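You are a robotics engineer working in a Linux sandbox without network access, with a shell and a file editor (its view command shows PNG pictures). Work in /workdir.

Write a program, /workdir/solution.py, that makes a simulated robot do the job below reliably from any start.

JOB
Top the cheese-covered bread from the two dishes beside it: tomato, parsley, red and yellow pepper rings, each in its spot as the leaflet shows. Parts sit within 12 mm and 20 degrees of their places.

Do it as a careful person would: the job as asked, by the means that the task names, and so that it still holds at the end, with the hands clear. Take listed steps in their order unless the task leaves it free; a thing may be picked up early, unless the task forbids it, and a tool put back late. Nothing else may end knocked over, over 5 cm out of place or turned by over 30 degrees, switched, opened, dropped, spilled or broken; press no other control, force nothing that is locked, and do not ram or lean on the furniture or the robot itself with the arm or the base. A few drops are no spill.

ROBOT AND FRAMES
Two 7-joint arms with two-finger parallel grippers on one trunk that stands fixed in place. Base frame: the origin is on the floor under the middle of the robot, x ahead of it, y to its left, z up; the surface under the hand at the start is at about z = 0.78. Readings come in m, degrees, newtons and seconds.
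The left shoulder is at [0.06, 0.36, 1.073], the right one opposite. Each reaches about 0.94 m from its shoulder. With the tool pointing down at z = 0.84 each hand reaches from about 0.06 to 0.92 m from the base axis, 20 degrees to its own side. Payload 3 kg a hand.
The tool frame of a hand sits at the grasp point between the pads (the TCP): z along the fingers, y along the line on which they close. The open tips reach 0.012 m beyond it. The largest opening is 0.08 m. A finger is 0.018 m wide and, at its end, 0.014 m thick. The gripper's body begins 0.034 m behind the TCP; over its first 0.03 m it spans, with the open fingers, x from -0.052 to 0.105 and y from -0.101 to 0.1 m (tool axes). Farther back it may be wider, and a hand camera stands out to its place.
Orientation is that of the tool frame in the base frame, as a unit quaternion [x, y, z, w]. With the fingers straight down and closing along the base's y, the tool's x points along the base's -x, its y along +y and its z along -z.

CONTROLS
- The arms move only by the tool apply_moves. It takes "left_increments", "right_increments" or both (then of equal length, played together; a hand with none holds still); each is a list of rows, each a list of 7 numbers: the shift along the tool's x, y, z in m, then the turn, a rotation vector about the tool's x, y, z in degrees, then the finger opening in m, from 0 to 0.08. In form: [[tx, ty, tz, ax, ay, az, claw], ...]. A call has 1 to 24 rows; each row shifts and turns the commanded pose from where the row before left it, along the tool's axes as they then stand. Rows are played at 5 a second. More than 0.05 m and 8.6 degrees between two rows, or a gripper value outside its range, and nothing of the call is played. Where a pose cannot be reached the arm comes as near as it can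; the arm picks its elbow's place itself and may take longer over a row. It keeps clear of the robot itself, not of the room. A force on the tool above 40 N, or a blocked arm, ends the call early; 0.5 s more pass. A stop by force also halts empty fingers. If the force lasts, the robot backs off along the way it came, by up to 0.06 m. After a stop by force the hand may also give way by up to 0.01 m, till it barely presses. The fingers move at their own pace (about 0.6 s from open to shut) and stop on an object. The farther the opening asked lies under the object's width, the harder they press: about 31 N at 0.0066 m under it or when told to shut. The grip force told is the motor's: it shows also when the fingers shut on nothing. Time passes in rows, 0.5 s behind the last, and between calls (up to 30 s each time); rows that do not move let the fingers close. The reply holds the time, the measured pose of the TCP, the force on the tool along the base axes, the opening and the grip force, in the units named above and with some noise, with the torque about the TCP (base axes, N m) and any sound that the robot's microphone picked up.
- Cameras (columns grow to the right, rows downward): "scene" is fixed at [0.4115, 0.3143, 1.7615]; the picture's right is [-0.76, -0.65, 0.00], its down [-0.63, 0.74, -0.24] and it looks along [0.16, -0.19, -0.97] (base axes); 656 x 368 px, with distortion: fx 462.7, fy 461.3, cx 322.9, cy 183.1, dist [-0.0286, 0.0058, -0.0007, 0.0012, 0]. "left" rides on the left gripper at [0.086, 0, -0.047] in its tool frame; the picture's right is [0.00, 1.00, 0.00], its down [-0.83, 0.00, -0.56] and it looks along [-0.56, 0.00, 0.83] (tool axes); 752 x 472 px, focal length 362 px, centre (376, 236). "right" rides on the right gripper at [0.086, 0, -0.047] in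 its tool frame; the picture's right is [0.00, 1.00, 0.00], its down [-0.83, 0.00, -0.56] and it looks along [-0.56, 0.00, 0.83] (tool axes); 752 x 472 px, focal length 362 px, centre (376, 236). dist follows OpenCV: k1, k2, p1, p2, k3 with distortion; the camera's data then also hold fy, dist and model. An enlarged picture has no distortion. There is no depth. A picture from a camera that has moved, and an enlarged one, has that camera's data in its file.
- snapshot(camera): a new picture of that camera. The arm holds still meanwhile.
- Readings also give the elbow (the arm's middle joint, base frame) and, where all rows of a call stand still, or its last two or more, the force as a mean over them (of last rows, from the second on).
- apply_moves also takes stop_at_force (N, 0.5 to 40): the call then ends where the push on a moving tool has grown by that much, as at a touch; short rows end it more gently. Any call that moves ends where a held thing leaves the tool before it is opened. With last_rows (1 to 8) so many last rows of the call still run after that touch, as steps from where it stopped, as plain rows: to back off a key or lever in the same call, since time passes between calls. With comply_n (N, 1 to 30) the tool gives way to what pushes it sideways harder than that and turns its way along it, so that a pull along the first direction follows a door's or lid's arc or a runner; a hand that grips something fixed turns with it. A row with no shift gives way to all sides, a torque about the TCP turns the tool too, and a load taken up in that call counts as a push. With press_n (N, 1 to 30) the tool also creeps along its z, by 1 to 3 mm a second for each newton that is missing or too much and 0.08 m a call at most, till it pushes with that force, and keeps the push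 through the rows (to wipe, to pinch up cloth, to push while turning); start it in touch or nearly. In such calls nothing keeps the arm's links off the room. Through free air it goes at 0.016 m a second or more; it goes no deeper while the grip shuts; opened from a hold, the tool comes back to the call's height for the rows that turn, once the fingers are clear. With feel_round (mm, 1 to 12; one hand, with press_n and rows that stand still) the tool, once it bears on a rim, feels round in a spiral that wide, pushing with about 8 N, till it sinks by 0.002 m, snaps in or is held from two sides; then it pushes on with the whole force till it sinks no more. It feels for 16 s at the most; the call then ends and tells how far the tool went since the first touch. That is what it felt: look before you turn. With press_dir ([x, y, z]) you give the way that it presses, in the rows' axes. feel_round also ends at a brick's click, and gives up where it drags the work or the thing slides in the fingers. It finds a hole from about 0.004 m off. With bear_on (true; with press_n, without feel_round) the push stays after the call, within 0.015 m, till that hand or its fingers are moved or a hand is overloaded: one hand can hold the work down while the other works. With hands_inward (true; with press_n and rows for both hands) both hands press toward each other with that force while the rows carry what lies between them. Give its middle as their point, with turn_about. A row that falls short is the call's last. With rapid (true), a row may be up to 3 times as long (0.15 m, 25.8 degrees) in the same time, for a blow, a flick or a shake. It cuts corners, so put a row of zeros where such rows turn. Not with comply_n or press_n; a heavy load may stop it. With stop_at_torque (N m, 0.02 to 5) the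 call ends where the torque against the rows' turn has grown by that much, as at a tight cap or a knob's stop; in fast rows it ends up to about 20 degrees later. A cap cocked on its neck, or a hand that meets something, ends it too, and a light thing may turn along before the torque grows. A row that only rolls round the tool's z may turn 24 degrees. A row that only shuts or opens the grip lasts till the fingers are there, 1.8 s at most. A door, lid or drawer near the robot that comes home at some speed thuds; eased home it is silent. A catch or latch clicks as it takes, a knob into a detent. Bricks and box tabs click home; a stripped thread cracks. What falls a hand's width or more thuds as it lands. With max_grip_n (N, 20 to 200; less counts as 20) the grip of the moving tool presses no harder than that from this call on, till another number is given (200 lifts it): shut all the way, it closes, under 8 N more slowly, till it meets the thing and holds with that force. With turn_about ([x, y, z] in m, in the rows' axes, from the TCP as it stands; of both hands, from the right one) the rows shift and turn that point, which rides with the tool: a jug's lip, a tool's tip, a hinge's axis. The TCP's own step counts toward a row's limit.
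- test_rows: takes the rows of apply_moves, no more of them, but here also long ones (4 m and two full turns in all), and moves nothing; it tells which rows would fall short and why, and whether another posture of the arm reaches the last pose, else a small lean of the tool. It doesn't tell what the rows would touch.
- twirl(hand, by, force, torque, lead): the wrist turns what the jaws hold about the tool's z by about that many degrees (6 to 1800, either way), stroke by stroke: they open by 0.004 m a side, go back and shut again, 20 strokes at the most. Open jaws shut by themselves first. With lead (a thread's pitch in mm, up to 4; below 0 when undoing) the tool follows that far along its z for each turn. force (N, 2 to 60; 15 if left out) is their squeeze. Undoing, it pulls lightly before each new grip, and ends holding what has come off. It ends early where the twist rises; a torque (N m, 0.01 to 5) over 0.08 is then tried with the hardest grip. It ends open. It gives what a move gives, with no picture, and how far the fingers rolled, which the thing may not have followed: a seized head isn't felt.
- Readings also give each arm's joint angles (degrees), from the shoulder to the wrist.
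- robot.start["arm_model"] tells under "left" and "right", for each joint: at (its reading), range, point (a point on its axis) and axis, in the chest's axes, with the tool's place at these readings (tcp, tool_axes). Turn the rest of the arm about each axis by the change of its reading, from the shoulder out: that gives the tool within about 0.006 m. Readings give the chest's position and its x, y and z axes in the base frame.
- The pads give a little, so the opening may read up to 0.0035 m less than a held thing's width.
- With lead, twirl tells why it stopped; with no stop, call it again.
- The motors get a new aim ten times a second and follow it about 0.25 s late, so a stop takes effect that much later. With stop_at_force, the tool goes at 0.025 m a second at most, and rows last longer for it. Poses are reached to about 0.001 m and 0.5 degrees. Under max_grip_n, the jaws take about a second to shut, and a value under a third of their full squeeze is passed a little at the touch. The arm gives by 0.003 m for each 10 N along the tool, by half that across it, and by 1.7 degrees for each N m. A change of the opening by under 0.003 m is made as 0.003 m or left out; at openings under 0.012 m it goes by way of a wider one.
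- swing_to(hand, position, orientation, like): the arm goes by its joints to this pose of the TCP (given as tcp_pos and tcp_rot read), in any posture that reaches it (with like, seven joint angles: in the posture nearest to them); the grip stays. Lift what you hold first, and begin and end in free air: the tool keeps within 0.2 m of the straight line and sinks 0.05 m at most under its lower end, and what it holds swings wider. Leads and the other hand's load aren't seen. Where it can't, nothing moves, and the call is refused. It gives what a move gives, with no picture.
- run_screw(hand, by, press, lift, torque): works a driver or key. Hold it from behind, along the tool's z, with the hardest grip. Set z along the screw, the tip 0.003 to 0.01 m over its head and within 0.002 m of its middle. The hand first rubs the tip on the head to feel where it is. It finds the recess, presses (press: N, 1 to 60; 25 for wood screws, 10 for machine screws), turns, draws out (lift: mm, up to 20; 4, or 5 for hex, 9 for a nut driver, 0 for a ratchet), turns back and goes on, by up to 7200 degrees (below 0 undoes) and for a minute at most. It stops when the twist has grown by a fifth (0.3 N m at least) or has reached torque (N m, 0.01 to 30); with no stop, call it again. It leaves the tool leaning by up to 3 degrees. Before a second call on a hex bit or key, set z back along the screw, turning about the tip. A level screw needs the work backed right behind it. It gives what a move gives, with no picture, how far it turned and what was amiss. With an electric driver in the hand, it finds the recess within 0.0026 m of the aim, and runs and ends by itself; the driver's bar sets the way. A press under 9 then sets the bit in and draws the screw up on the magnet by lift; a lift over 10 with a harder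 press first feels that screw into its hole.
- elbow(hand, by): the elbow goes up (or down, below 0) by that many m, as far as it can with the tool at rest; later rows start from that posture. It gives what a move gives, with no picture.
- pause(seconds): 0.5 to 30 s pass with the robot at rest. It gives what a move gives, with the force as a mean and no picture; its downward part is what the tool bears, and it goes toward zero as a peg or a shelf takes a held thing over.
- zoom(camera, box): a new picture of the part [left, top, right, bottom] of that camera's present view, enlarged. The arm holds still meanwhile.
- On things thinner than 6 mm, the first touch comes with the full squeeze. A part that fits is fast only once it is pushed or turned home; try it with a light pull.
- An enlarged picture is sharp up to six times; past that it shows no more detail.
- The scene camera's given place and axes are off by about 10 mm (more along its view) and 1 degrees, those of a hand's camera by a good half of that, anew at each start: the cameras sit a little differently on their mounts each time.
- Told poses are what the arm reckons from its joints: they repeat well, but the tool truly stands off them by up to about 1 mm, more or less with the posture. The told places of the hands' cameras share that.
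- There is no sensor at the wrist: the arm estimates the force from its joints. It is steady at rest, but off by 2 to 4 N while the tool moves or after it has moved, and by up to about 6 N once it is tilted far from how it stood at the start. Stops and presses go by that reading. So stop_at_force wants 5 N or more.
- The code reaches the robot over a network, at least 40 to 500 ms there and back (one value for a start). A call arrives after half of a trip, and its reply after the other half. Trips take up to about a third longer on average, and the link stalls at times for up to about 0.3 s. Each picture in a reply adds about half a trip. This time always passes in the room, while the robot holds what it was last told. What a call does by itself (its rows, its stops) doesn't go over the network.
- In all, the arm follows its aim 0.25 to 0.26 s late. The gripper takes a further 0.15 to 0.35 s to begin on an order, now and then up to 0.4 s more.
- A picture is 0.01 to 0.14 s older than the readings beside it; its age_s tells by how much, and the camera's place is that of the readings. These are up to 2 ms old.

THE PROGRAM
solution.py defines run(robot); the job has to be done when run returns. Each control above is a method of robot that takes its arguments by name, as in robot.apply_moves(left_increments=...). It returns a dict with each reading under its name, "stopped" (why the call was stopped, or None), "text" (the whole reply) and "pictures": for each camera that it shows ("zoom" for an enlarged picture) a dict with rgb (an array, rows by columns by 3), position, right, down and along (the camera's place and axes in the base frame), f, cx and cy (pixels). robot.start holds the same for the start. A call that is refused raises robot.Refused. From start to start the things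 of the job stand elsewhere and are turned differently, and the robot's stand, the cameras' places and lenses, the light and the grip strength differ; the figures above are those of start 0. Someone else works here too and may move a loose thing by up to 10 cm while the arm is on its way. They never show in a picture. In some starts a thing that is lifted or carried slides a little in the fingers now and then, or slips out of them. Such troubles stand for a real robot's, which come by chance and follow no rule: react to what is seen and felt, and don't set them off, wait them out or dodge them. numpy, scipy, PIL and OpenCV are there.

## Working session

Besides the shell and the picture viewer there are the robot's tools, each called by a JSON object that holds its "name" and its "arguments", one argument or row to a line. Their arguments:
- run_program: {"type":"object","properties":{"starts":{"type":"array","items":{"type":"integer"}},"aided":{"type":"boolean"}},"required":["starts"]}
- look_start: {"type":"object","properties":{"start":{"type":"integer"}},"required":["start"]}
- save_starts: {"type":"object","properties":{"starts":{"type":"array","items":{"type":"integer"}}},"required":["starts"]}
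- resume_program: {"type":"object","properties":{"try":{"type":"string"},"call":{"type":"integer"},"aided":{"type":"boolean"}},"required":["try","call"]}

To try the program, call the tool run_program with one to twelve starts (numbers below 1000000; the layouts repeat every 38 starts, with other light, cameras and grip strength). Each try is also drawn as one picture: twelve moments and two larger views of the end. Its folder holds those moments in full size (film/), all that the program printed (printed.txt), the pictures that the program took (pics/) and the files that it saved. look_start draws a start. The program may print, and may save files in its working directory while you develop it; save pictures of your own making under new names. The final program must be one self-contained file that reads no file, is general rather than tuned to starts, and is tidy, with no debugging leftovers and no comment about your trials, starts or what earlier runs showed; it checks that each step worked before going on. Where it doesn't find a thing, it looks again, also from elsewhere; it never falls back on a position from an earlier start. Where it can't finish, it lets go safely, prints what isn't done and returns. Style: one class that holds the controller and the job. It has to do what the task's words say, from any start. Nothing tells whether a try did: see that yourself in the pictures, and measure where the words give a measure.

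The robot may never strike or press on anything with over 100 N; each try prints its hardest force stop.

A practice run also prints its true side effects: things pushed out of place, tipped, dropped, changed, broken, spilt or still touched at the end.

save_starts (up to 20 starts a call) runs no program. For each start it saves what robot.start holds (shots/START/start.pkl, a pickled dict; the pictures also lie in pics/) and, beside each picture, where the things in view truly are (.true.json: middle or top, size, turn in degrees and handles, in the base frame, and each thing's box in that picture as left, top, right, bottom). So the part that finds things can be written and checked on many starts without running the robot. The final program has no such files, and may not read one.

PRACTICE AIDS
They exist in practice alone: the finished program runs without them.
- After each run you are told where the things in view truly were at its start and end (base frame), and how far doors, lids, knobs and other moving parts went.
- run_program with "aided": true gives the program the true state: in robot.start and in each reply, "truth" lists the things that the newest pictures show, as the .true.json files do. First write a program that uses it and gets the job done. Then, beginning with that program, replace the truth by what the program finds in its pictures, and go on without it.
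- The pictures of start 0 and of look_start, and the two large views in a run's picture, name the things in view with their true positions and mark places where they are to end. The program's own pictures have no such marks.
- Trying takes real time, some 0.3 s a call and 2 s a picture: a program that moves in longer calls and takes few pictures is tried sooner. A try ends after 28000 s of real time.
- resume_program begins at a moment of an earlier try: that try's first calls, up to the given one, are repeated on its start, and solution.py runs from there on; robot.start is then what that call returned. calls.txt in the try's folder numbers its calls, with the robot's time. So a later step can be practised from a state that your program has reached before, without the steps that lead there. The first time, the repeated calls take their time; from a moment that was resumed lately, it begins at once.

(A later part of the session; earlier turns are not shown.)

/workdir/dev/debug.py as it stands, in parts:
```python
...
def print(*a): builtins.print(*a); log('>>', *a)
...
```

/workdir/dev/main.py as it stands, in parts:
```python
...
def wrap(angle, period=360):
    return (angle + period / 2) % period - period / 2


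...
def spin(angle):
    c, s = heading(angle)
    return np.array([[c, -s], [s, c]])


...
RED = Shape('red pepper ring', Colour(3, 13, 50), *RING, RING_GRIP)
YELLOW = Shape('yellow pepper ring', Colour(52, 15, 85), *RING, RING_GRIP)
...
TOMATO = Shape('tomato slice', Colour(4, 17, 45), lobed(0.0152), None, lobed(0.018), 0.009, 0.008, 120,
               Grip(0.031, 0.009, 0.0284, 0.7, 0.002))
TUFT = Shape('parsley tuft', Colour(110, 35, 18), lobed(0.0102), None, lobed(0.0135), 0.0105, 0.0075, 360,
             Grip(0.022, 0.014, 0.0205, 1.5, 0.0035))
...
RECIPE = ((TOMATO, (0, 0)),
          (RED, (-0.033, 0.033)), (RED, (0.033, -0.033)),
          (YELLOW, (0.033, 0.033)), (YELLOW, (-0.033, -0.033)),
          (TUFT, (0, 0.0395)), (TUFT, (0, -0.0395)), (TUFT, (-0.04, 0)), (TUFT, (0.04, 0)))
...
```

```bash
cd /workdir && ls runs/033_start197; for k in 175 166 197 239 280 322 364 400 433 478; do echo "$k surveys $(grep -c '^survey' runs/033_start$k/log.txt) lays $(grep -c '   take' runs/033_start$k/log.txt) $(grep 'arm to leaflet' runs/033_start$k/log.txt | cut -c1-45)  maxF $(grep -oE 'F [0-9.]+$' runs/033_start$k/log.txt | sort -k2 -n | tail -1)"; done; grep -vE "view|no:" runs/033_start197/log.txt | sed -n '95,190p' | cut -c1-170
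```

```text
calls.txt
cams.pkl
film
film.png
log.txt
pics
printed.txt
solution.py
175 surveys 2 lays 9 arm to leaflet (np.float64(0.1892203675160047  maxF F 3.3
166 surveys 2 lays 9 arm to leaflet (np.float64(0.2087116510845831  maxF F 5.0
197 surveys 3 lays 10 arm to leaflet (np.float64(0.2004561443478220  maxF F 4.8
239 surveys 2 lays 9 arm to leaflet (np.float64(0.1973196532903571  maxF F 3.5
280 surveys 2 lays 9 arm to leaflet (np.float64(0.2103229464094367  maxF F 4.6
322 surveys 2 lays 9 arm to leaflet (np.float64(0.1976811364091498  maxF F 4.5
364 surveys 2 lays 9 arm to leaflet (np.float64(0.1802006216811518  maxF F 3.9
400 surveys 2 lays 9 arm to leaflet (np.float64(0.2205771112370407  maxF F 4.7
433 surveys 2 lays 9 arm to leaflet (np.float64(0.2012005648730580  maxF F 5.5
478 surveys 2 lays 9 arm to leaflet (np.float64(0.1811610237428354  maxF F 4.5
   take 0.0 rise 0.0  [ 0.409 -0.122  0.799 -1.     0.   ] put 2.4 [  0.583   0.034   0.829 -46.5     0.   ] shift [-6. -0.] tests 18 | was parsle [ 408.9 -121.6] y269 z0
     saw 140 parsle [ 407.7 -121.6] y269 z0.784 s0.80 diff [-1.2  0. ] 0
     down [0.2 0.3 0.4] [-0.7, -1.5, -0.3]
     ask 20.39 gap 21.8 F 4.8
     saw 146 parsle [582.8  35.1] y224 z0.837 s0.78 diff [-0.4  0.4] 0
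     load F 3.4 [0. 0. 1.]
     down [ 0.1 -0.9 -0.3] [-0.7, -2.0, 0.4]
     ask 25.00 gap 24.4 F 0.0
     saw 151 parsle [583.1  33.9] y224 z0.814 s0.80 diff [ 0.  -0.4] 0
parsley tuft (0.04, 0) call 151 t 259.2
   take 0.8 rise 0.0  [   0.375   -0.242    0.799 -164.       0.   ] put 2.4 [  0.516  -0.029   0.829 -46.5     0.   ] shift [6. 0.] tests 19 | was parsle [ 374.8 -242.1]
     saw 154 parsle [ 376.  -243.3] y106 z0.784 s0.81 diff [ 1.2 -1.2] 0
     down [-0.3  0.7  0. ] [-0.2, -2.5, 1.1]
     ask 20.79 gap 22.1 F 4.0
     saw 160 parsle [516.6 -28.8] y224 z0.837 s0.79 diff [0. 0.] 0
     load F 3.9 [0. 0. 1.]
     down [-0.  -0.3 -0.3] [-0.9, -1.3, -0.6]
     ask 25.00 gap 24.8 F 0.1
     saw 165 parsle [516.7 -29.1] y224 z0.814 s0.79 diff [0.4 0. ] 0
survey call 165 t 286.4 left
     bread [548.3   3.3] y224 z0.796 s0.46 [0. 0.] 0
     board [548.3   3.3] y45 z0.780 s0.63 [0. 0.] 0
     leafle [ 584.  -205.2] y225 z0.780 s0.68 [120.7 173.8] 0
     dish [739.  188.7] y36 z0.780 s0.82 [-266.     1.5] -8
     dish [ 390.5 -184.3] y39 z0.780 s0.79 [244.   23.2] -6
     green  [676.4 187.7] y48 z0.784 s0.85 [-220.6  -41.7] -56
     parsle [518.6  36.3] y224 z0.814 s0.84 [ -1.9 -44.4] 0
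     tomato [550.2   1.8] y-17 z0.814 s0.86 [-0.3  2.4] -1
     parsle [516.3 -28.9] y231 z0.814 s0.83 [45.4  0.5] 6
     yellow [548.4 -43.1] y104 z0.814 s0.83 [32.4 33.2] 0
     red pe [501.7   3.3] y104 z0.814 s0.76 [ 33.2 -32.7] 0
     parsle [583.3  33. ] y239 z0.814 s0.83 [-45.8   3.3] 14
     parsle [579.9 -30.2] y221 z0.814 s0.82 [ 0.9 46. ] -4
     yellow [551.7  49. ] y100 z0.814 s0.78 [-34.4 -30.2] -4
     red pe [597.    0.9] y108 z0.814 s0.81 [-33.   35.8] 4
     green  [803.1 189.2] y116 z0.784 s0.85 [-312.   46.] 12
parsley tuft (-0.04, 0) call 177 t 303.9
   take 4.3 rise 0.0  [  0.583   0.033   0.829 -38.5     0.   ] put 3.9 [  0.581   0.036   0.829 -53.      0.   ] shift [-6. -0.] tests 23 | was parsle [583.3  33. ] y239
     saw 180 parsle [582.9  33.4] y239 z0.814 s0.80 diff [-0.4  0.4] 0
     down [ 0.4  0.1 -0.4] [-1.4, -1.7, 1.8]
     ask 20.59 gap 21.8 F 4.1
     saw 186 parsle [581.7  35.1] y224 z0.839 s0.80 diff [0.4 0. ] 0
     load F 4.1 [0. 0. 1.]
     down [0.3 0.3 0. ] [-1.3, -1.2, 0.3]
     ask 25.00 gap 24.8 F 0.1
     saw 191 parsle [581.1  36.3] y224 z0.814 s0.80 diff [0.  0.8] 0
survey call 191 t 329.6 left
     bread [549.    3.3] y224 z0.796 s0.46 [0. 0.] 0
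     board [549.    3.3] y45 z0.780 s0.63 [0. 0.] 2
     leafle [ 582.6 -206.5] y225 z0.780 s0.64 [120.1 175.3] 2
     dish [739.  188.7] y36 z0.780 s0.82 [-265.5   -3.7] -8
     dish [ 390.5 -184.3] y39 z0.780 s0.79 [244.1  27. ] -4
     parsle [519.3  36.4] y223 z0.814 s0.83 [ -1.2 -44.5] 0
     yellow [552.2  48.7] y100 z0.814 s0.83 [-33.6 -30.7] -4
     tomato [550.5   1.9] y-16 z0.814 s0.86 [-0.1  2. ] 0
     parsle [582.1  35. ] y224 z0.814 s0.82 [-45.8  -0.3] 0
     parsle [516.6 -29.1] y232 z0.814 s0.83 [45.9  1.2] 8
     yellow [549.  -43.4] y104 z0.814 s0.85 [32.1 33.8] 0
     red pe [597.2   0.6] y108 z0.814 s0.82 [-33.1  35.2] 4
     parsle [580.2 -30.1] y222 z0.814 s0.82 [ 0.4 45.7] -2
     red pe [501.8   3. ] y104 z0.814 s0.75 [ 34.4 -32.2] 0
     green  [678.8 185. ] y48 z0.784 s0.84 [-219.2  -42.5] -56
>> The bread is topped as the leaflet shows.
arm to leaflet (np.float64(0.20045614434782205), 111, array([ 0.458, -0.177,  0.8  , -1.374,  0.225]), array([0.241, 0.155, 1.251]))
end call 197 t 343.8 tests 25
```

```bash
cd /workdir && cp dev/main.py solution.py && cp dev/main.py dev/main_v4.py && python -m py_compile solution.py && grep -nE "open\(|pickle|truth|import " solution.py; grep -nE "#" solution.py; wc -l solution.py
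```

```text
7:from collections import Counter, namedtuple
8:from contextlib import suppress
10:import cv2
11:import numpy as np
12:from scipy.optimize import least_squares
13:from scipy.spatial.transform import Rotation
15:# Heights of the surfaces, and of the hand on its ways.
20:# The robot: shoulders in the base frame, camera and hull in the tool frame.
94:# A shape has its colour (None: white) inside the outline, and lacks it in the hole and the halo.
95:# The outline stands at the given height, reaches down by the depth and repeats with the period.
116:# A tuft turned as on the leaflet, every 5 degrees round: how far its leaves stand out and how light they are.
120:# The leaflet's steps in their order, with the spots in the bread's frame (y towards the leaflet).
126:# The search for the dishes begins on either side of the bread.
241:    weights = np.r_[0, 0, 0.5, np.ones(34)]  # Size, offset and a slanted view make the longest waves.
296:    # Moving the hand
405:    # Looking
562:    # Planning
669:    # Handling
767:    # The job
819 solution.py
```

{"name": "run_program", "arguments": {
  "starts": [26,27,28,29,30,31,32,33,34,35,36,37]
}}

```text
start 26: the program ran to its end; ended at 299 s after 204 calls; force stops 0; side effects: none; picture: runs/034_start26/film.png
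truly, at the start (base frame, m): red pepper ring middle [0.841, 0.071, 0.788], turned -149.0 degrees; red pepper ring middle [0.828, -0.013, 0.788], turned 98.0 degrees; yellow pepper ring middle [0.782, -0.038, 0.788], turned 53.0 degrees; yellow pepper ring middle [0.796, 0.05, 0.788], turned -77.0 degrees; curly parsley tuft middle [0.473, -0.259, 0.791], turned -76.0 degrees; curly parsley tuft middle [0.406, -0.344, 0.791], turned -134.0 degrees; curly parsley tuft middle [0.534, -0.302, 0.791], turned -166.0 degrees; curly parsley tuft middle [0.469, -0.385, 0.791], turned 120.0 degrees; cherry tomato slice middle [0.5, -0.341, 0.788], turned -147.0 degrees; square garnish dish middle [0.47, -0.323, 0.785], turned -127.0 degrees; pizza leaflet middle [0.743, -0.395, 0.913], turned -132.0 degrees; cheese-covered bread middle [0.62, -0.139, 0.805], turned -135.0 degrees; small pizza board middle [0.62, -0.139, 0.788], turned -135.0 degrees
truly, at the end (base frame, m): red pepper ring middle [0.666, -0.14, 0.818], turned -136.0 degrees; red pepper ring middle [0.574, -0.137, 0.818], turned 102.0 degrees; yellow pepper ring middle [0.621, -0.089, 0.818], turned 102.0 degrees; yellow pepper ring middle [0.62, -0.185, 0.818], turned -18.0 degrees; curly parsley tuft middle [0.651, -0.172, 0.821], turned -136.0 degrees; curly parsley tuft middle [0.589, -0.107, 0.821], turned -136.0 degrees; curly parsley tuft middle [0.653, -0.107, 0.821], turned -136.0 degrees; curly parsley tuft middle [0.588, -0.17, 0.821], turned -135.0 degrees; cherry tomato slice middle [0.62, -0.138, 0.818], turned -139.0 degrees
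Looking again: the parsley tuft is not in its spot yet
The bread is topped as the leaflet shows.

start 27: the program ran to its end; ended at 272 s after 197 calls; force stops 0; side effects: none; picture: runs/034_start27/film.png
truly, at the start (base frame, m): red pepper ring middle [0.775, 0.181, 0.788], turned -143.0 degrees; red pepper ring middle [0.77, 0.097, 0.788], turned 103.0 degrees; yellow pepper ring middle [0.728, 0.067, 0.788], turned 59.0 degrees; yellow pepper ring middle [0.733, 0.156, 0.788], turned -72.0 degrees; curly parsley tuft middle [0.405, -0.174, 0.791], turned -84.0 degrees; curly parsley tuft middle [0.327, -0.249, 0.791], turned -142.0 degrees; curly parsley tuft middle [0.46, -0.226, 0.791], turned -174.0 degrees; curly parsley tuft middle [0.383, -0.298, 0.791], turned 112.0 degrees; cherry tomato slice middle [0.42, -0.26, 0.788], turned -156.0 degrees; pizza leaflet middle [0.642, -0.329, 0.913], turned -131.0 degrees; green pepper ring middle [0.688, 0.125, 0.788], turned 166.0 degrees; square pepper dish middle [0.752, 0.123, 0.785], turned -147.0 degrees; green pepper ring middle [0.815, 0.121, 0.788], turned 115.0 degrees; cheese-covered bread middle [0.549, -0.068, 0.805], turned -135.0 degrees; small pizza board middle [0.549, -0.068, 0.788], turned -135.0 degrees; square garnish dish middle [0.393, -0.237, 0.785], turned -135.0 degrees
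truly, at the end (base frame, m): red pepper ring middle [0.503, -0.068, 0.818], turned -139.0 degrees; red pepper ring middle [0.596, -0.067, 0.818], turned 100.0 degrees; yellow pepper ring middle [0.552, -0.021, 0.818], turned -13.0 degrees; yellow pepper ring middle [0.549, -0.114, 0.818], turned -136.0 degrees; curly parsley tuft middle [0.583, -0.036, 0.821], turned -136.0 degrees; curly parsley tuft middle [0.519, -0.034, 0.821], turned -135.0 degrees; curly parsley tuft middle [0.582, -0.1, 0.821], turned -135.0 degrees; curly parsley tuft middle [0.517, -0.101, 0.821], turned -134.0 degrees; cherry tomato slice middle [0.552, -0.068, 0.818], turned -139.0 degrees
The bread is topped as the leaflet shows.

start 28: the program ran to its end; ended at 253 s after 174 calls; force stops 0; side effects: none; picture: runs/034_start28/film.png
truly, at the start (base frame, m): red pepper ring middle [0.785, 0.111, 0.788], turned -125.0 degrees; red pepper ring middle [0.808, 0.03, 0.788], turned 122.0 degrees; yellow pepper ring middle [0.776, -0.012, 0.788], turned 78.0 degrees; yellow pepper ring middle [0.753, 0.074, 0.788], turned -53.0 degrees; curly parsley tuft middle [0.441, -0.22, 0.791], turned -78.0 degrees; curly parsley tuft middle [0.371, -0.301, 0.791], turned -136.0 degrees; curly parsley tuft middle [0.501, -0.266, 0.791], turned -168.0 degrees; curly parsley tuft middle [0.431, -0.345, 0.791], turned 117.0 degrees; cherry tomato slice middle [0.464, -0.304, 0.788], turned -150.0 degrees; pizza leaflet middle [0.69, -0.38, 0.913], turned -132.0 degrees; square garnish dish middle [0.436, -0.284, 0.785], turned -130.0 degrees; cheese-covered bread middle [0.585, -0.104, 0.805], turned -135.0 degrees; small pizza board middle [0.585, -0.104, 0.788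], turned -135.0 degrees; green pepper ring middle [0.72, 0.03, 0.788], turned -175.0 degrees; square pepper dish middle [0.781, 0.049, 0.785], turned -128.0 degrees; green pepper ring middle [0.841, 0.068, 0.788], turned 134.0 degrees
truly, at the end (base frame, m): red pepper ring middle [0.631, -0.106, 0.818], turned -136.0 degrees; red pepper ring middle [0.538, -0.103, 0.818], turned 102.0 degrees; yellow pepper ring middle [0.584, -0.056, 0.818], turned 106.0 degrees; yellow pepper ring middle [0.585, -0.15, 0.818], turned -17.0 degrees; curly parsley tuft middle [0.618, -0.072, 0.821], turned -133.0 degrees; curly parsley tuft middle [0.616, -0.136, 0.821], turned -135.0 degrees; curly parsley tuft middle [0.556, -0.072, 0.821], turned -135.0 degrees; curly parsley tuft middle [0.552, -0.136, 0.821], turned -137.0 degrees; cherry tomato slice middle [0.584, -0.103, 0.818], turned -137.0 degrees
The bread is topped as the leaflet shows.

start 29: the program ran to its end; ended at 257 s after 171 calls; force stops 0; side effects: none; picture: runs/034_start29/film.png
truly, at the start (base frame, m): red pepper ring middle [0.806, 0.313, 0.788], turned -123.0 degrees; red pepper ring middle [0.831, 0.233, 0.788], turned 124.0 degrees; yellow pepper ring middle [0.801, 0.19, 0.788], turned 79.0 degrees; yellow pepper ring middle [0.775, 0.275, 0.788], turned -51.0 degrees; curly parsley tuft middle [0.47, -0.019, 0.791], turned -87.0 degrees; curly parsley tuft middle [0.388, -0.089, 0.791], turned -146.0 degrees; curly parsley tuft middle [0.522, -0.074, 0.791], turned -178.0 degrees; curly parsley tuft middle [0.441, -0.142, 0.791], turned 108.0 degrees; cherry tomato slice middle [0.48, -0.106, 0.788], turned -159.0 degrees; pizza leaflet middle [0.702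, -0.184, 0.913], turned -143.0 degrees; square garnish dish middle [0.455, -0.081, 0.785], turned -139.0 degrees; green pepper ring middle [0.743, 0.23, 0.788], turned -173.0 degrees; cheese-covered bread middle [0.62, 0.073, 0.805], turned -135.0 degrees; square pepper dish middle [0.804, 0.251, 0.785], turned -126.0 degrees; small pizza board middle [0.62, 0.073, 0.788], turned -135.0 degrees
truly, at the end (base frame, m): red pepper ring middle [0.667, 0.071, 0.818], turned -135.0 degrees; red pepper ring middle [0.572, 0.076, 0.818], turned 104.0 degrees; yellow pepper ring middle [0.619, 0.027, 0.818], turned 106.0 degrees; yellow pepper ring middle [0.622, 0.119, 0.818], turned -16.0 degrees; curly parsley tuft middle [0.655, 0.105, 0.821], turned -135.0 degrees; curly parsley tuft middle [0.652, 0.04, 0.821], turned -136.0 degrees; curly parsley tuft middle [0.589, 0.106, 0.821], turned -136.0 degrees; curly parsley tuft middle [0.587, 0.042, 0.821], turned -136.0 degrees; cherry tomato slice middle [0.621, 0.073, 0.818], turned -138.0 degrees
The bread is topped as the leaflet shows.

start 30: the program ran to its end; ended at 336 s after 176 calls; force stops 0; side effects: none; picture: runs/034_start30/film.png
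truly, at the start (base frame, m): red pepper ring middle [0.829, 0.202, 0.788], turned -119.0 degrees; red pepper ring middle [0.86, 0.124, 0.788], turned 128.0 degrees; yellow pepper ring middle [0.833, 0.079, 0.788], turned 83.0 degrees; yellow pepper ring middle [0.801, 0.161, 0.788], turned -47.0 degrees; curly parsley tuft middle [0.515, -0.157, 0.791], turned -91.0 degrees; curly parsley tuft middle [0.427, -0.221, 0.791], turned -150.0 degrees; curly parsley tuft middle [0.562, -0.216, 0.791], turned 179.0 degrees; curly parsley tuft middle [0.477, -0.277, 0.791], turned 104.0 degrees; cherry tomato slice middle [0.518, -0.244, 0.788], turned -163.0 degrees; square garnish dish middle [0.495, -0.219, 0.785], turned -143.0 degrees; pizza leaflet middle [0.763, -0.278, 0.913], turned -135.0 degrees; cheese-covered bread middle [0.655, -0.033, 0.805], turned -135.0 degrees; green pepper ring middle [0.772, 0.115, 0.788], turned -169.0 degrees; small pizza board middle [0.655, -0.033, 0.788], turned -135.0 degrees; square pepper dish middle [0.832, 0.14, 0.785], turned -122.0 degrees; green pepper ring middle [0.89, 0.165, 0.788], turned 140.0 degrees
truly, at the end (base frame, m): red pepper ring middle [0.702, -0.035, 0.818], turned -134.0 degrees; red pepper ring middle [0.608, -0.033, 0.818], turned 104.0 degrees; yellow pepper ring middle [0.656, 0.014, 0.818], turned 104.0 degrees; yellow pepper ring middle [0.656, -0.079, 0.818], turned -19.0 degrees; curly parsley tuft middle [0.689, -0.002, 0.821], turned -135.0 degrees; curly parsley tuft middle [0.624, 0.0, 0.821], turned -135.0 degrees; curly parsley tuft middle [0.687, -0.066, 0.821], turned -135.0 degrees; curly parsley tuft middle [0.623, -0.066, 0.821], turned -136.0 degrees; cherry tomato slice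 middle [0.656, -0.034, 0.818], turned -138.0 degrees
The bread is topped as the leaflet shows.

start 31: the program ran to its end; ended at 244 s after 174 calls; force stops 0; side effects: none; picture: runs/034_start31/film.png
truly, at the start (base frame, m): red pepper ring middle [0.753, 0.254, 0.788], turned -133.0 degrees; red pepper ring middle [0.764, 0.171, 0.788], turned 114.0 degrees; yellow pepper ring middle [0.727, 0.134, 0.788], turned 70.0 degrees; yellow pepper ring middle [0.715, 0.222, 0.788], turned -61.0 degrees; curly parsley tuft middle [0.394, -0.081, 0.791], turned -83.0 degrees; curly parsley tuft middle [0.317, -0.156, 0.791], turned -141.0 degrees; curly parsley tuft middle [0.45, -0.131, 0.791], turned -173.0 degrees; curly parsley tuft middle [0.374, -0.205, 0.791], turned 113.0 degrees; cherry tomato slice middle [0.41, -0.166, 0.788], turned -155.0 degrees; pizza leaflet middle [0.614, -0.25, 0.913], turned -133.0 degrees; cheese-covered bread middle [0.549, 0.002, 0.805], turned -135.0 degrees; small pizza board middle [0.549, 0.002, 0.788], turned -135.0 degrees; green pepper ring middle [0.677, 0.184, 0.788], turned 177.0 degrees; square garnish dish middle [0.383, -0.144, 0.785], turned -134.0 degrees; square pepper dish middle [0.74, 0.193, 0.785], turned -136.0 degrees; green pepper ring middle [0.802, 0.204, 0.788], turned 126.0 degrees
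truly, at the end (base frame, m): red pepper ring middle [0.502, 0.001, 0.818], turned -136.0 degrees; red pepper ring middle [0.597, 0.004, 0.818], turned 106.0 degrees; yellow pepper ring middle [0.55, 0.051, 0.818], turned 106.0 degrees; yellow pepper ring middle [0.548, -0.044, 0.818], turned -133.0 degrees; curly parsley tuft middle [0.582, 0.035, 0.821], turned -135.0 degrees; curly parsley tuft middle [0.518, 0.035, 0.821], turned -135.0 degrees; curly parsley tuft middle [0.582, -0.03, 0.821], turned -135.0 degrees; curly parsley tuft middle [0.517, -0.029, 0.821], turned -135.0 degrees; cherry tomato slice middle [0.549, 0.003, 0.818], turned -137.0 degrees
The bread is topped as the leaflet shows.

start 32: the program ran to its end; ended at 284 s after 176 calls; force stops 0; side effects: none; picture: runs/034_start32/film.png
truly, at the start (base frame, m): red pepper ring middle [0.883, 0.292, 0.788], turned -144.0 degrees; red pepper ring middle [0.876, 0.209, 0.788], turned 102.0 degrees; yellow pepper ring middle [0.833, 0.18, 0.788], turned 58.0 degrees; yellow pepper ring middle [0.84, 0.268, 0.788], turned -73.0 degrees; curly parsley tuft middle [0.519, -0.066, 0.791], turned -80.0 degrees; curly parsley tuft middle [0.446, -0.146, 0.791], turned -138.0 degrees; curly parsley tuft middle [0.577, -0.114, 0.791], turned -170.0 degrees; curly parsley tuft middle [0.506, -0.191, 0.791], turned 116.0 degrees; cherry tomato slice middle [0.539, -0.15, 0.788], turned -151.0 degrees; pizza leaflet middle [0.735, -0.235, 0.913], turned -131.0 degrees; square garnish dish middle [0.512, -0.13, 0.785], turned -131.0 degrees; cheese-covered bread middle [0.655, 0.037, 0.805], turned -135.0 degrees; small pizza board middle [0.655, 0.037, 0.788], turned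 -135.0 degrees; green pepper ring middle [0.794, 0.239, 0.788], turned 165.0 degrees; square pepper dish middle [0.858, 0.235, 0.785], turned -148.0 degrees
truly, at the end (base frame, m): red pepper ring middle [0.703, 0.037, 0.818], turned -136.0 degrees; red pepper ring middle [0.61, 0.037, 0.818], turned -134.0 degrees; yellow pepper ring middle [0.656, 0.085, 0.818], turned 106.0 degrees; yellow pepper ring middle [0.654, -0.008, 0.818], turned -133.0 degrees; curly parsley tuft middle [0.689, 0.07, 0.821], turned -135.0 degrees; curly parsley tuft middle [0.688, 0.007, 0.821], turned -136.0 degrees; curly parsley tuft middle [0.626, 0.071, 0.821], turned -136.0 degrees; curly parsley tuft middle [0.624, 0.005, 0.821], turned -140.0 degrees; cherry tomato slice middle [0.657, 0.038, 0.818], turned -138.0 degrees
The bread is topped as the leaflet shows.

start 33: the program ran to its end; ended at 246 s after 172 calls; force stops 0; side effects: none; picture: runs/034_start33/film.png
truly, at the start (base frame, m): red pepper ring middle [0.744, 0.221, 0.788], turned -135.0 degrees; red pepper ring middle [0.751, 0.137, 0.788], turned 112.0 degrees; yellow pepper ring middle [0.713, 0.102, 0.788], turned 67.0 degrees; yellow pepper ring middle [0.705, 0.19, 0.788], turned -63.0 degrees; curly parsley tuft middle [0.388, -0.097, 0.791], turned -90.0 degrees; curly parsley tuft middle [0.302, -0.163, 0.791], turned -148.0 degrees; curly parsley tuft middle [0.437, -0.155, 0.791], turned 180.0 degrees; curly parsley tuft middle [0.353, -0.218, 0.791], turned 106.0 degrees; cherry tomato slice middle [0.393, -0.184, 0.788], turned -161.0 degrees; pizza leaflet middle [0.616, -0.231, 0.913], turned -136.0 degrees; green pepper ring middle [0.665, 0.153,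 0.788], turned 175.0 degrees; square pepper dish middle [0.729, 0.16, 0.785], turned -138.0 degrees; square garnish dish middle [0.369, -0.159, 0.785], turned -141.0 degrees; cheese-covered bread middle [0.549, 0.002, 0.805], turned -135.0 degrees; green pepper ring middle [0.791, 0.168, 0.788], turned 124.0 degrees; small pizza board middle [0.549, 0.002, 0.788], turned -135.0 degrees
truly, at the end (base frame, m): red pepper ring middle [0.594, 0.002, 0.818], turned -134.0 degrees; red pepper ring middle [0.501, 0.005, 0.818], turned 101.0 degrees; yellow pepper ring middle [0.549, 0.052, 0.818], turned 103.0 degrees; yellow pepper ring middle [0.548, -0.046, 0.818], turned -134.0 degrees; curly parsley tuft middle [0.581, -0.029, 0.821], turned -136.0 degrees; curly parsley tuft middle [0.517, 0.036, 0.821], turned -136.0 degrees; curly parsley tuft middle [0.582, 0.037, 0.821], turned -135.0 degrees; curly parsley tuft middle [0.516, -0.029, 0.821], turned -136.0 degrees; cherry tomato slice middle [0.55, 0.003, 0.818], turned -137.0 degrees
The bread is topped as the leaflet shows.

start 34: the program ran to its end; ended at 269 s after 177 calls; force stops 0; side effects: none; picture: runs/034_start34/film.png
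truly, at the start (base frame, m): red pepper ring middle [0.401, 0.587, 0.788], turned -73.0 degrees; red pepper ring middle [0.478, 0.554, 0.788], turned 173.0 degrees; yellow pepper ring middle [0.491, 0.504, 0.788], turned 129.0 degrees; yellow pepper ring middle [0.41, 0.539, 0.788], turned -2.0 degrees; curly parsley tuft middle [0.393, 0.115, 0.791], turned -45.0 degrees; curly parsley tuft middle [0.38, 0.008, 0.791], turned -103.0 degrees; curly parsley tuft middle [0.468, 0.11, 0.791], turned -135.0 degrees; curly parsley tuft middle [0.455, 0.005, 0.791], turned 151.0 degrees; cherry tomato slice middle [0.459, 0.058, 0.788], turned -116.0 degrees; green pepper ring middle [0.423, 0.486, 0.788], turned -124.0 degrees; pizza leaflet middle [0.656, 0.163, 0.913], turned -93.0 degrees; square pepper dish middle [0.447, 0.546, 0.785], turned -77.0 degrees; green pepper ring middle [0.47, 0.604, 0.788], turned -175.0 degrees; square garnish dish middle [0.424, 0.059, 0.785], turned -96.0 degrees; cheese-covered bread middle [0.437, 0.29, 0.805], turned -90.0 degrees; small pizza board middle [0.437, 0.29, 0.788], turned -90.0 degrees
truly, at the end (base frame, m): red pepper ring middle [0.471, 0.32, 0.818], turned -93.0 degrees; red pepper ring middle [0.402, 0.259, 0.818], turned 150.0 degrees; yellow pepper ring middle [0.468, 0.257, 0.818], turned 150.0 degrees; yellow pepper ring middle [0.404, 0.324, 0.818], turned 29.0 degrees; curly parsley tuft middle [0.393, 0.29, 0.821], turned -91.0 degrees; curly parsley tuft middle [0.482, 0.286, 0.821], turned -89.0 degrees; curly parsley tuft middle [0.438, 0.336, 0.821], turned -89.0 degrees; curly parsley tuft middle [0.437, 0.243, 0.821], turned -91.0 degrees; cherry tomato slice middle [0.437, 0.29, 0.818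], turned -94.0 degrees
The bread is topped as the leaflet shows.

start 35: the program ran to its end; ended at 270 s after 178 calls; force stops 0; side effects: none; picture: runs/034_start35/film.png
truly, at the start (base frame, m): red pepper ring middle [0.76, 0.096, 0.788], turned -128.0 degrees; red pepper ring middle [0.778, 0.014, 0.788], turned 118.0 degrees; yellow pepper ring middle [0.744, -0.026, 0.788], turned 74.0 degrees; yellow pepper ring middle [0.726, 0.061, 0.788], turned -57.0 degrees; curly parsley tuft middle [0.411, -0.247, 0.791], turned -84.0 degrees; curly parsley tuft middle [0.333, -0.321, 0.791], turned -142.0 degrees; curly parsley tuft middle [0.466, -0.299, 0.791], turned -174.0 degrees; curly parsley tuft middle [0.389, -0.371, 0.791], turned 112.0 degrees; cherry tomato slice middle [0.426, -0.333, 0.788], turned -156.0 degrees; pizza leaflet middle [0.642, -0.416, 0.913], turned -132.0 degrees; green pepper ring middle [0.69, 0.02, 0.788], turned -179.0 degrees; square garnish dish middle [0.4, -0.31, 0.785], turned -135.0 degrees; square pepper dish middle [0.753, 0.035, 0.785], turned -131.0 degrees; cheese-covered bread middle [0.549, -0.139, 0.805], turned -135.0 degrees; green pepper ring middle [0.814, 0.049, 0.788], turned 130.0 degrees; small pizza board middle [0.549, -0.139, 0.788], turned -135.0 degrees
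truly, at the end (base frame, m): red pepper ring middle [0.599, -0.142, 0.818], turned -135.0 degrees; red pepper ring middle [0.502, -0.138, 0.818], turned -138.0 degrees; yellow pepper ring middle [0.551, -0.092, 0.818], turned 105.0 degrees; yellow pepper ring middle [0.549, -0.186, 0.818], turned -15.0 degrees; curly parsley tuft middle [0.517, -0.108, 0.821], turned -135.0 degrees; curly parsley tuft middle [0.58, -0.172, 0.821], turned -135.0 degrees; curly parsley tuft middle [0.582, -0.111, 0.821], turned -135.0 degrees; curly parsley tuft middle [0.516, -0.172, 0.821], turned -137.0 degrees; cherry tomato slice middle [0.548, -0.14, 0.818], turned -138.0 degrees
The bread is topped as the leaflet shows.

start 36: the program ran to its end; ended at 294 s after 174 calls; force stops 0; side effects: none; picture: runs/034_start36/film.png
truly, at the start (base frame, m): red pepper ring middle [0.299, 0.691, 0.788], turned -76.0 degrees; red pepper ring middle [0.375, 0.655, 0.788], turned 171.0 degrees; yellow pepper ring middle [0.386, 0.604, 0.788], turned 127.0 degrees; yellow pepper ring middle [0.306, 0.642, 0.788], turned -4.0 degrees; curly parsley tuft middle [0.279, 0.203, 0.791], turned -33.0 degrees; curly parsley tuft middle [0.289, 0.095, 0.791], turned -91.0 degrees; curly parsley tuft middle [0.353, 0.213, 0.791], turned -123.0 degrees; curly parsley tuft middle [0.362, 0.108, 0.791], turned 163.0 degrees; cherry tomato slice middle [0.355, 0.161, 0.788], turned -104.0 degrees; square garnish dish middle [0.321, 0.154, 0.785], turned -84.0 degrees; pizza leaflet middle [0.601, 0.257, 0.913], turned -95.0 degrees; cheese-covered bread middle [0.337, 0.39, 0.805], turned -90.0 degrees; small pizza board middle [0.337, 0.39, 0.788], turned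 -90.0 degrees; bread slice middle [0.626, 0.624, 0.813]; green pepper ring middle [0.317, 0.589, 0.788], turned -126.0 degrees; square pepper dish middle [0.343, 0.648, 0.785], turned -79.0 degrees
truly, at the end (base frame, m): red pepper ring middle [0.305, 0.356, 0.818], turned -90.0 degrees; red pepper ring middle [0.37, 0.424, 0.818], turned 152.0 degrees; yellow pepper ring middle [0.304, 0.425, 0.818], turned 152.0 degrees; yellow pepper ring middle [0.372, 0.358, 0.818], turned 33.0 degrees; curly parsley tuft middle [0.338, 0.344, 0.821], turned -90.0 degrees; curly parsley tuft middle [0.384, 0.388, 0.821], turned -91.0 degrees; curly parsley tuft middle [0.34, 0.435, 0.821], turned -90.0 degrees; curly parsley tuft middle [0.291, 0.392, 0.821], turned -90.0 degrees; cherry tomato slice middle [0.338, 0.39, 0.818], turned -102.0 degrees; green pepper ring middle [0.317, 0.589, 0.788], turned -126.0 degrees; square pepper dish middle [0.343, 0.648, 0.785], turned -79.0 degrees; green pepper ring middle [0.369, 0.705, 0.788], turned -177.0 degrees
The bread is topped as the leaflet shows.

start 37: the program ran to its end; ended at 276 s after 182 calls; force stops 0; side effects: none; picture: runs/034_start37/film.png
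truly, at the start (base frame, m): red pepper ring middle [0.813, 0.24, 0.788], turned -111.0 degrees; red pepper ring middle [0.853, 0.166, 0.788], turned 135.0 degrees; yellow pepper ring middle [0.832, 0.118, 0.788], turned 91.0 degrees; yellow pepper ring middle [0.79, 0.196, 0.788], turned -40.0 degrees; curly parsley tuft middle [0.483, -0.124, 0.791], turned -92.0 degrees; curly parsley tuft middle [0.395, -0.187, 0.791], turned -150.0 degrees; curly parsley tuft middle [0.53, -0.182, 0.791], turned 178.0 degrees; curly parsley tuft middle [0.444, -0.244, 0.791], turned 104.0 degrees; cherry tomato slice middle [0.486, -0.211, 0.788], turned -163.0 degrees; square garnish dish middle [0.463, -0.185, 0.785], turned -143.0 degrees; pizza leaflet middle [0.742, -0.255, 0.913], turned -137.0 degrees; green pepper ring middle [0.768, 0.146, 0.788], turned -162.0 degrees; cheese-covered bread middle [0.62, 0.002, 0.805], turned -135.0 degrees; square pepper dish middle [0.824, 0.178, 0.785], turned -115.0 degrees; small pizza board middle [0.62, 0.002, 0.788], turned -135.0 degrees; green pepper ring middle [0.878, 0.21, 0.788], turned 147.0 degrees
truly, at the end (base frame, m): red pepper ring middle [0.665, 0.001, 0.818], turned -135.0 degrees; red pepper ring middle [0.574, 0.002, 0.818], turned -135.0 degrees; yellow pepper ring middle [0.62, 0.051, 0.818], turned 104.0 degrees; yellow pepper ring middle [0.62, -0.044, 0.818], turned -15.0 degrees; curly parsley tuft middle [0.653, 0.036, 0.821], turned -135.0 degrees; curly parsley tuft middle [0.588, 0.035, 0.821], turned -136.0 degrees; curly parsley tuft middle [0.652, -0.031, 0.821], turned -134.0 degrees; curly parsley tuft middle [0.588, -0.03, 0.821], turned -135.0 degrees; cherry tomato slice middle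 [0.621, 0.003, 0.818], turned -138.0 degrees
The bread is topped as the leaflet shows.
```

```bash
cd /workdir && cat > dev/final_check.py <<'P'
import numpy as np
from main import RECIPE,spin,wrap,RED,YELLOW,TUFT,TOMATO
E={26:((.62,-.139,-135),".666 -.14 -136 .574 -.137 102 .621 -.089 102 .62 -.185 -18 .651 -.172 -136 .589 -.107 -136 .653 -.107 -136 .588 -.17 -135 .62 -.138 -139"),
27:((.549,-.068,-135),".503 -.068 -139 .596 -.067 100 .552 -.021 -13 .549 -.114 -136 .583 -.036 -136 .519 -.034 -135 .582 -.1 -135 .517 -.101 -134 .552 -.068 -139"),
28:((.585,-.104,-135),".631 -.106 -136 .538 -.103 102 .584 -.056 106 .585 -.15 -17 .618 -.072 -133 .616 -.136 -135 .556 -.072 -135 .552 -.136 -137 .584 -.103 -137"),
29:((.62,.073,-135),".667 .071 -135 .572 .076 104 .619 .027 106 .622 .119 -16 .655 .105 -135 .652 .04 -136 .589 .106 -136 .587 .042 -136 .621 .073 -138"),
30:((.655,-.033,-135),".702 -.035 -134 .608 -.033 104 .656 .014 104 .656 -.079 -19 .689 -.002 -135 .624 0 -135 .687 -.066 -135 .623 -.066 -136 .656 -.034 -138"),
31:((.549,.002,-135),".502 .001 -136 .597 .004 106 .55 .051 106 .548 -.044 -133 .582 .035 -135 .518 .035 -135 .582 -.03 -135 .517 -.029 -135 .549 .003 -137"),
32:((.655,.037,-135),".703 .037 -136 .61 .037 -134 .656 .085 106 .654 -.008 -133 .689 .07 -135 .688 .007 -136 .626 .071 -136 .624 .005 -140 .657 .038 -138"),
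33:((.549,.002,-135),".594 .002 -134 .501 .005 101 .549 .052 103 .548 -.046 -134 .581 -.029 -136 .517 .036 -136 .582 .037 -135 .516 -.029 -136 .55 .003 -137"),
34:((.437,.29,-90),".471 .32 -93 .402 .259 150 .468 .257 150 .404 .324 29 .393 .29 -91 .482 .286 -89 .438 .336 -89 .437 .243 -91 .437 .29 -94"),
35:((.549,-.139,-135),".599 -.142 -135 .502 -.138 -138 .551 -.092 105 .549 -.186 -15 .517 -.108 -135 .58 -.172 -135 .582 -.111 -135 .516 -.172 -137 .548 -.14 -138"),
36:((.337,.39,-90),".305 .356 -90 .37 .424 152 .304 .425 152 .372 .358 33 .338 .344 -90 .384 .388 -91 .34 .435 -90 .291 .392 -90 .338 .39 -102"),
37:((.62,.002,-135),".665 .001 -135 .574 .002 -135 .62 .051 104 .62 -.044 -15 .653 .036 -135 .588 .035 -136 .652 -.031 -134 .588 -.03 -135 .621 .003 -138")}
for k,(b,t) in E.items():
    a=np.array(t.split(),float).reshape(9,3); d=[];y=[];used=set()
    for sh,p in zip([RED]*2+[YELLOW]*2+[TUFT]*4+[TOMATO],a):
        loc=(p[:2]-b[:2])@spin(b[2]); e,i=min((np.linalg.norm(loc-sp),i) for i,(s,sp) in enumerate(RECIPE) if s is sh)
        used.add(i); d.append(e*1000); y.append(abs(wrap(p[2]-b[2],sh.period)))
    print(k,len(used),'spots; worst %.1f mm %.0f deg'%(max(d),max(y)))
P
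cd dev && python final_check.py; cd ..; tail -60 runs/034_start26/calls.txt | cut -c1-150 | head -45; ls runs/034_start26/pics/*.png | tail -22; ls runs/034_start27/pics/*.png | tail -18
```

```text
26 9 spots; worst 6.0 mm 4 deg
27 9 spots; worst 6.8 mm 5 deg
28 9 spots; worst 6.0 mm 3 deg
29 9 spots; worst 7.7 mm 3 deg
30 9 spots; worst 6.5 mm 4 deg
31 9 spots; worst 6.7 mm 2 deg
32 9 spots; worst 7.4 mm 5 deg
33 9 spots; worst 8.2 mm 4 deg
34 9 spots; worst 7.0 mm 4 deg
35 9 spots; worst 6.7 mm 3 deg
36 9 spots; worst 7.8 mm 12 deg
37 9 spots; worst 7.4 mm 3 deg
145 209.9 s apply_moves
146 211.6 s apply_moves
147 214.4 s apply_moves
148 214.6 s snapshot
149 216.2 s apply_moves
150 218.1 s apply_moves
151 219.5 s apply_moves
152 221.4 s apply_moves
153 221.6 s snapshot
154 222.0 s test_rows
155 224.8 s apply_moves
156 225.0 s snapshot
157 226.7 s apply_moves
158 228.6 s apply_moves
159 229.8 s apply_moves
160 231.1 s apply_moves
161 232.3 s apply_moves
162 233.6 s apply_moves
163 234.7 s apply_moves
164 236.3 s apply_moves
165 239.8 s apply_moves
166 240.0 s snapshot
167 241.5 s apply_moves
168 243.4 s apply_moves
169 244.7 s apply_moves
170 246.5 s apply_moves
171 246.7 s snapshot
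172 246.9 s test_rows
173 251.6 s apply_moves
174 251.8 s snapshot
175 254.0 s zoom
176 256.3 s test_rows
177 258.4 s apply_moves
178 258.6 s snapshot
179 259.2 s zoom
180 259.4 s test_rows
181 262.8 s apply_moves
182 263.0 s snapshot
183 263.6 s zoom
184 267.8 s test_rows
185 270.0 s apply_moves
186 270.2 s snapshot
187 272.0 s apply_moves
188 273.8 s apply_moves
189 274.9 s apply_moves
runs/034_start26/pics/141_left.png
runs/034_start26/pics/146_left.png
runs/034_start26/pics/150_left.png
runs/034_start26/pics/159_left.png
runs/034_start26/pics/164_left.png
runs/034_start26/pics/168_left.png
runs/034_start26/pics/175_left.png
runs/034_start26/pics/181_left.png
runs/034_start26/pics/184_left.png
runs/034_start26/pics/196_left.png
runs/034_start26/pics/201_left.png
runs/034_start26/pics/204_left.png
runs/034_start26/pics/205_zoom.png
runs/034_start26/pics/209_left.png
runs/034_start26/pics/210_zoom.png
runs/034_start26/pics/213_left.png
runs/034_start26/pics/214_zoom.png
runs/034_start26/pics/218_left.png
runs/034_start26/pics/224_left.png
runs/034_start26/pics/230_left.png
runs/034_start26/pics/233_left.png
runs/034_start26/pics/234_zoom.png
runs/034_start27/pics/163_left.png
runs/034_start27/pics/166_left.png
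runs/034_start27/pics/173_left.png
runs/034_start27/pics/178_left.png
runs/034_start27/pics/182_left.png
runs/034_start27/pics/188_left.png
runs/034_start27/pics/194_left.png
runs/034_start27/pics/197_left.png
runs/034_start27/pics/198_zoom.png
runs/034_start27/pics/202_left.png
runs/034_start27/pics/203_zoom.png
runs/034_start27/pics/206_left.png
runs/034_start27/pics/207_zoom.png
runs/034_start27/pics/210_left.png
runs/034_start27/pics/217_left.png
runs/034_start27/pics/222_left.png
runs/034_start27/pics/225_left.png
runs/034_start27/pics/226_zoom.png
```

View /workdir/runs/034_start26/film.png

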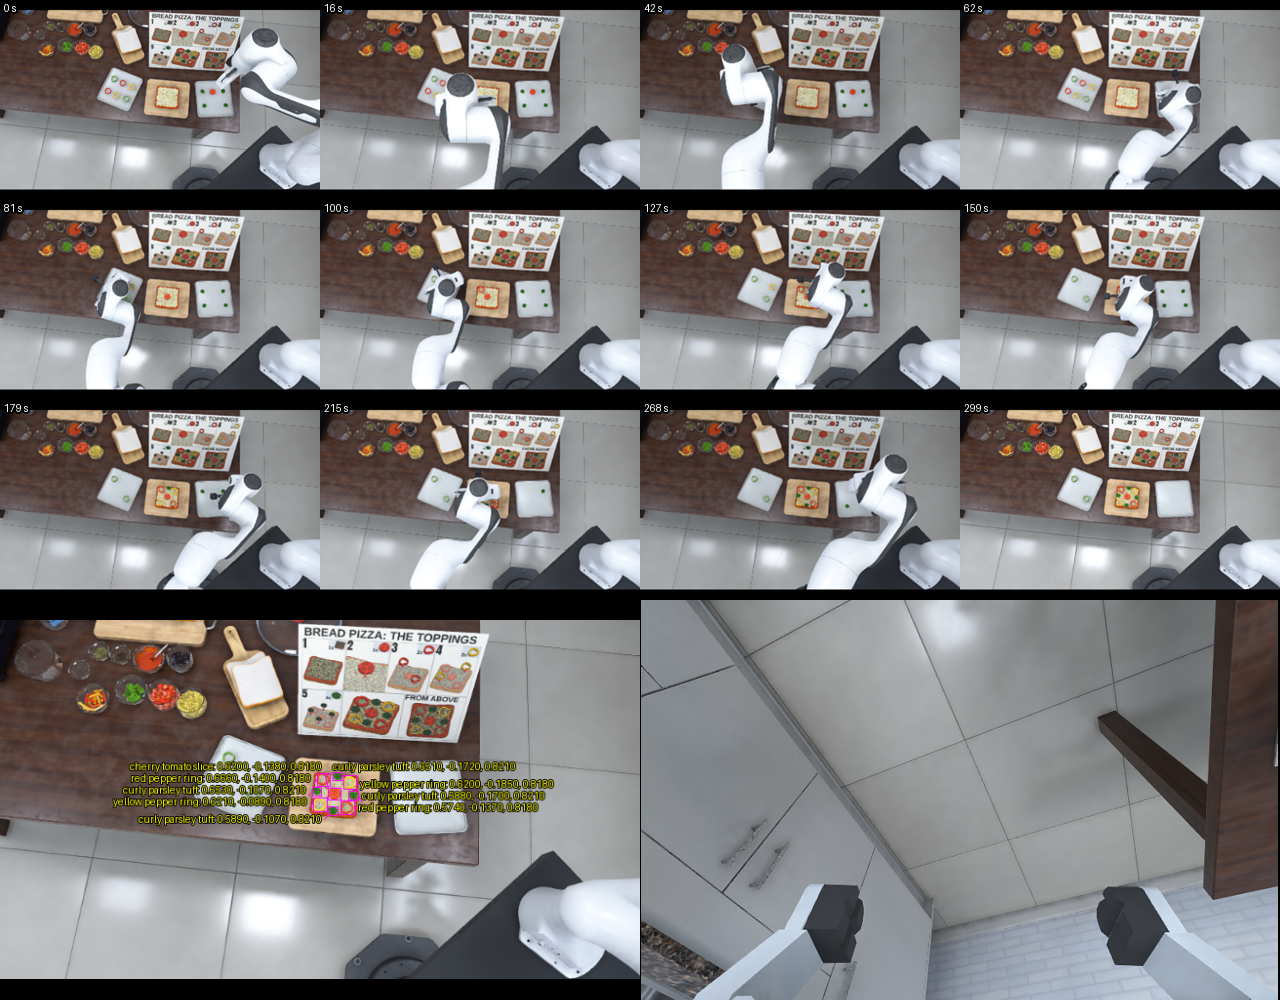

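```bash
cd /workdir && python - <<'P'
import cv2,numpy as np
fs=[f'runs/034_start26/pics/{n}.png' for n in('184_left','196_left','201_left','214_zoom','224_left','234_zoom')]+[f'runs/034_start27/pics/{n}.png' for n in('198_zoom','210_left','226_zoom')]
ims=[]
for f in fs:
    im=cv2.resize(cv2.imread(f),(600,377)); cv2.putText(im,f[9:].replace('/pics/',' '),(5,20),0,.6,(255,0,255),2); ims.append(im)
cv2.imwrite('dev/a.png',np.vstack([np.hstack(ims[i:i+3]) for i in (0,3,6)]))
P
```

```text
(no output)
```

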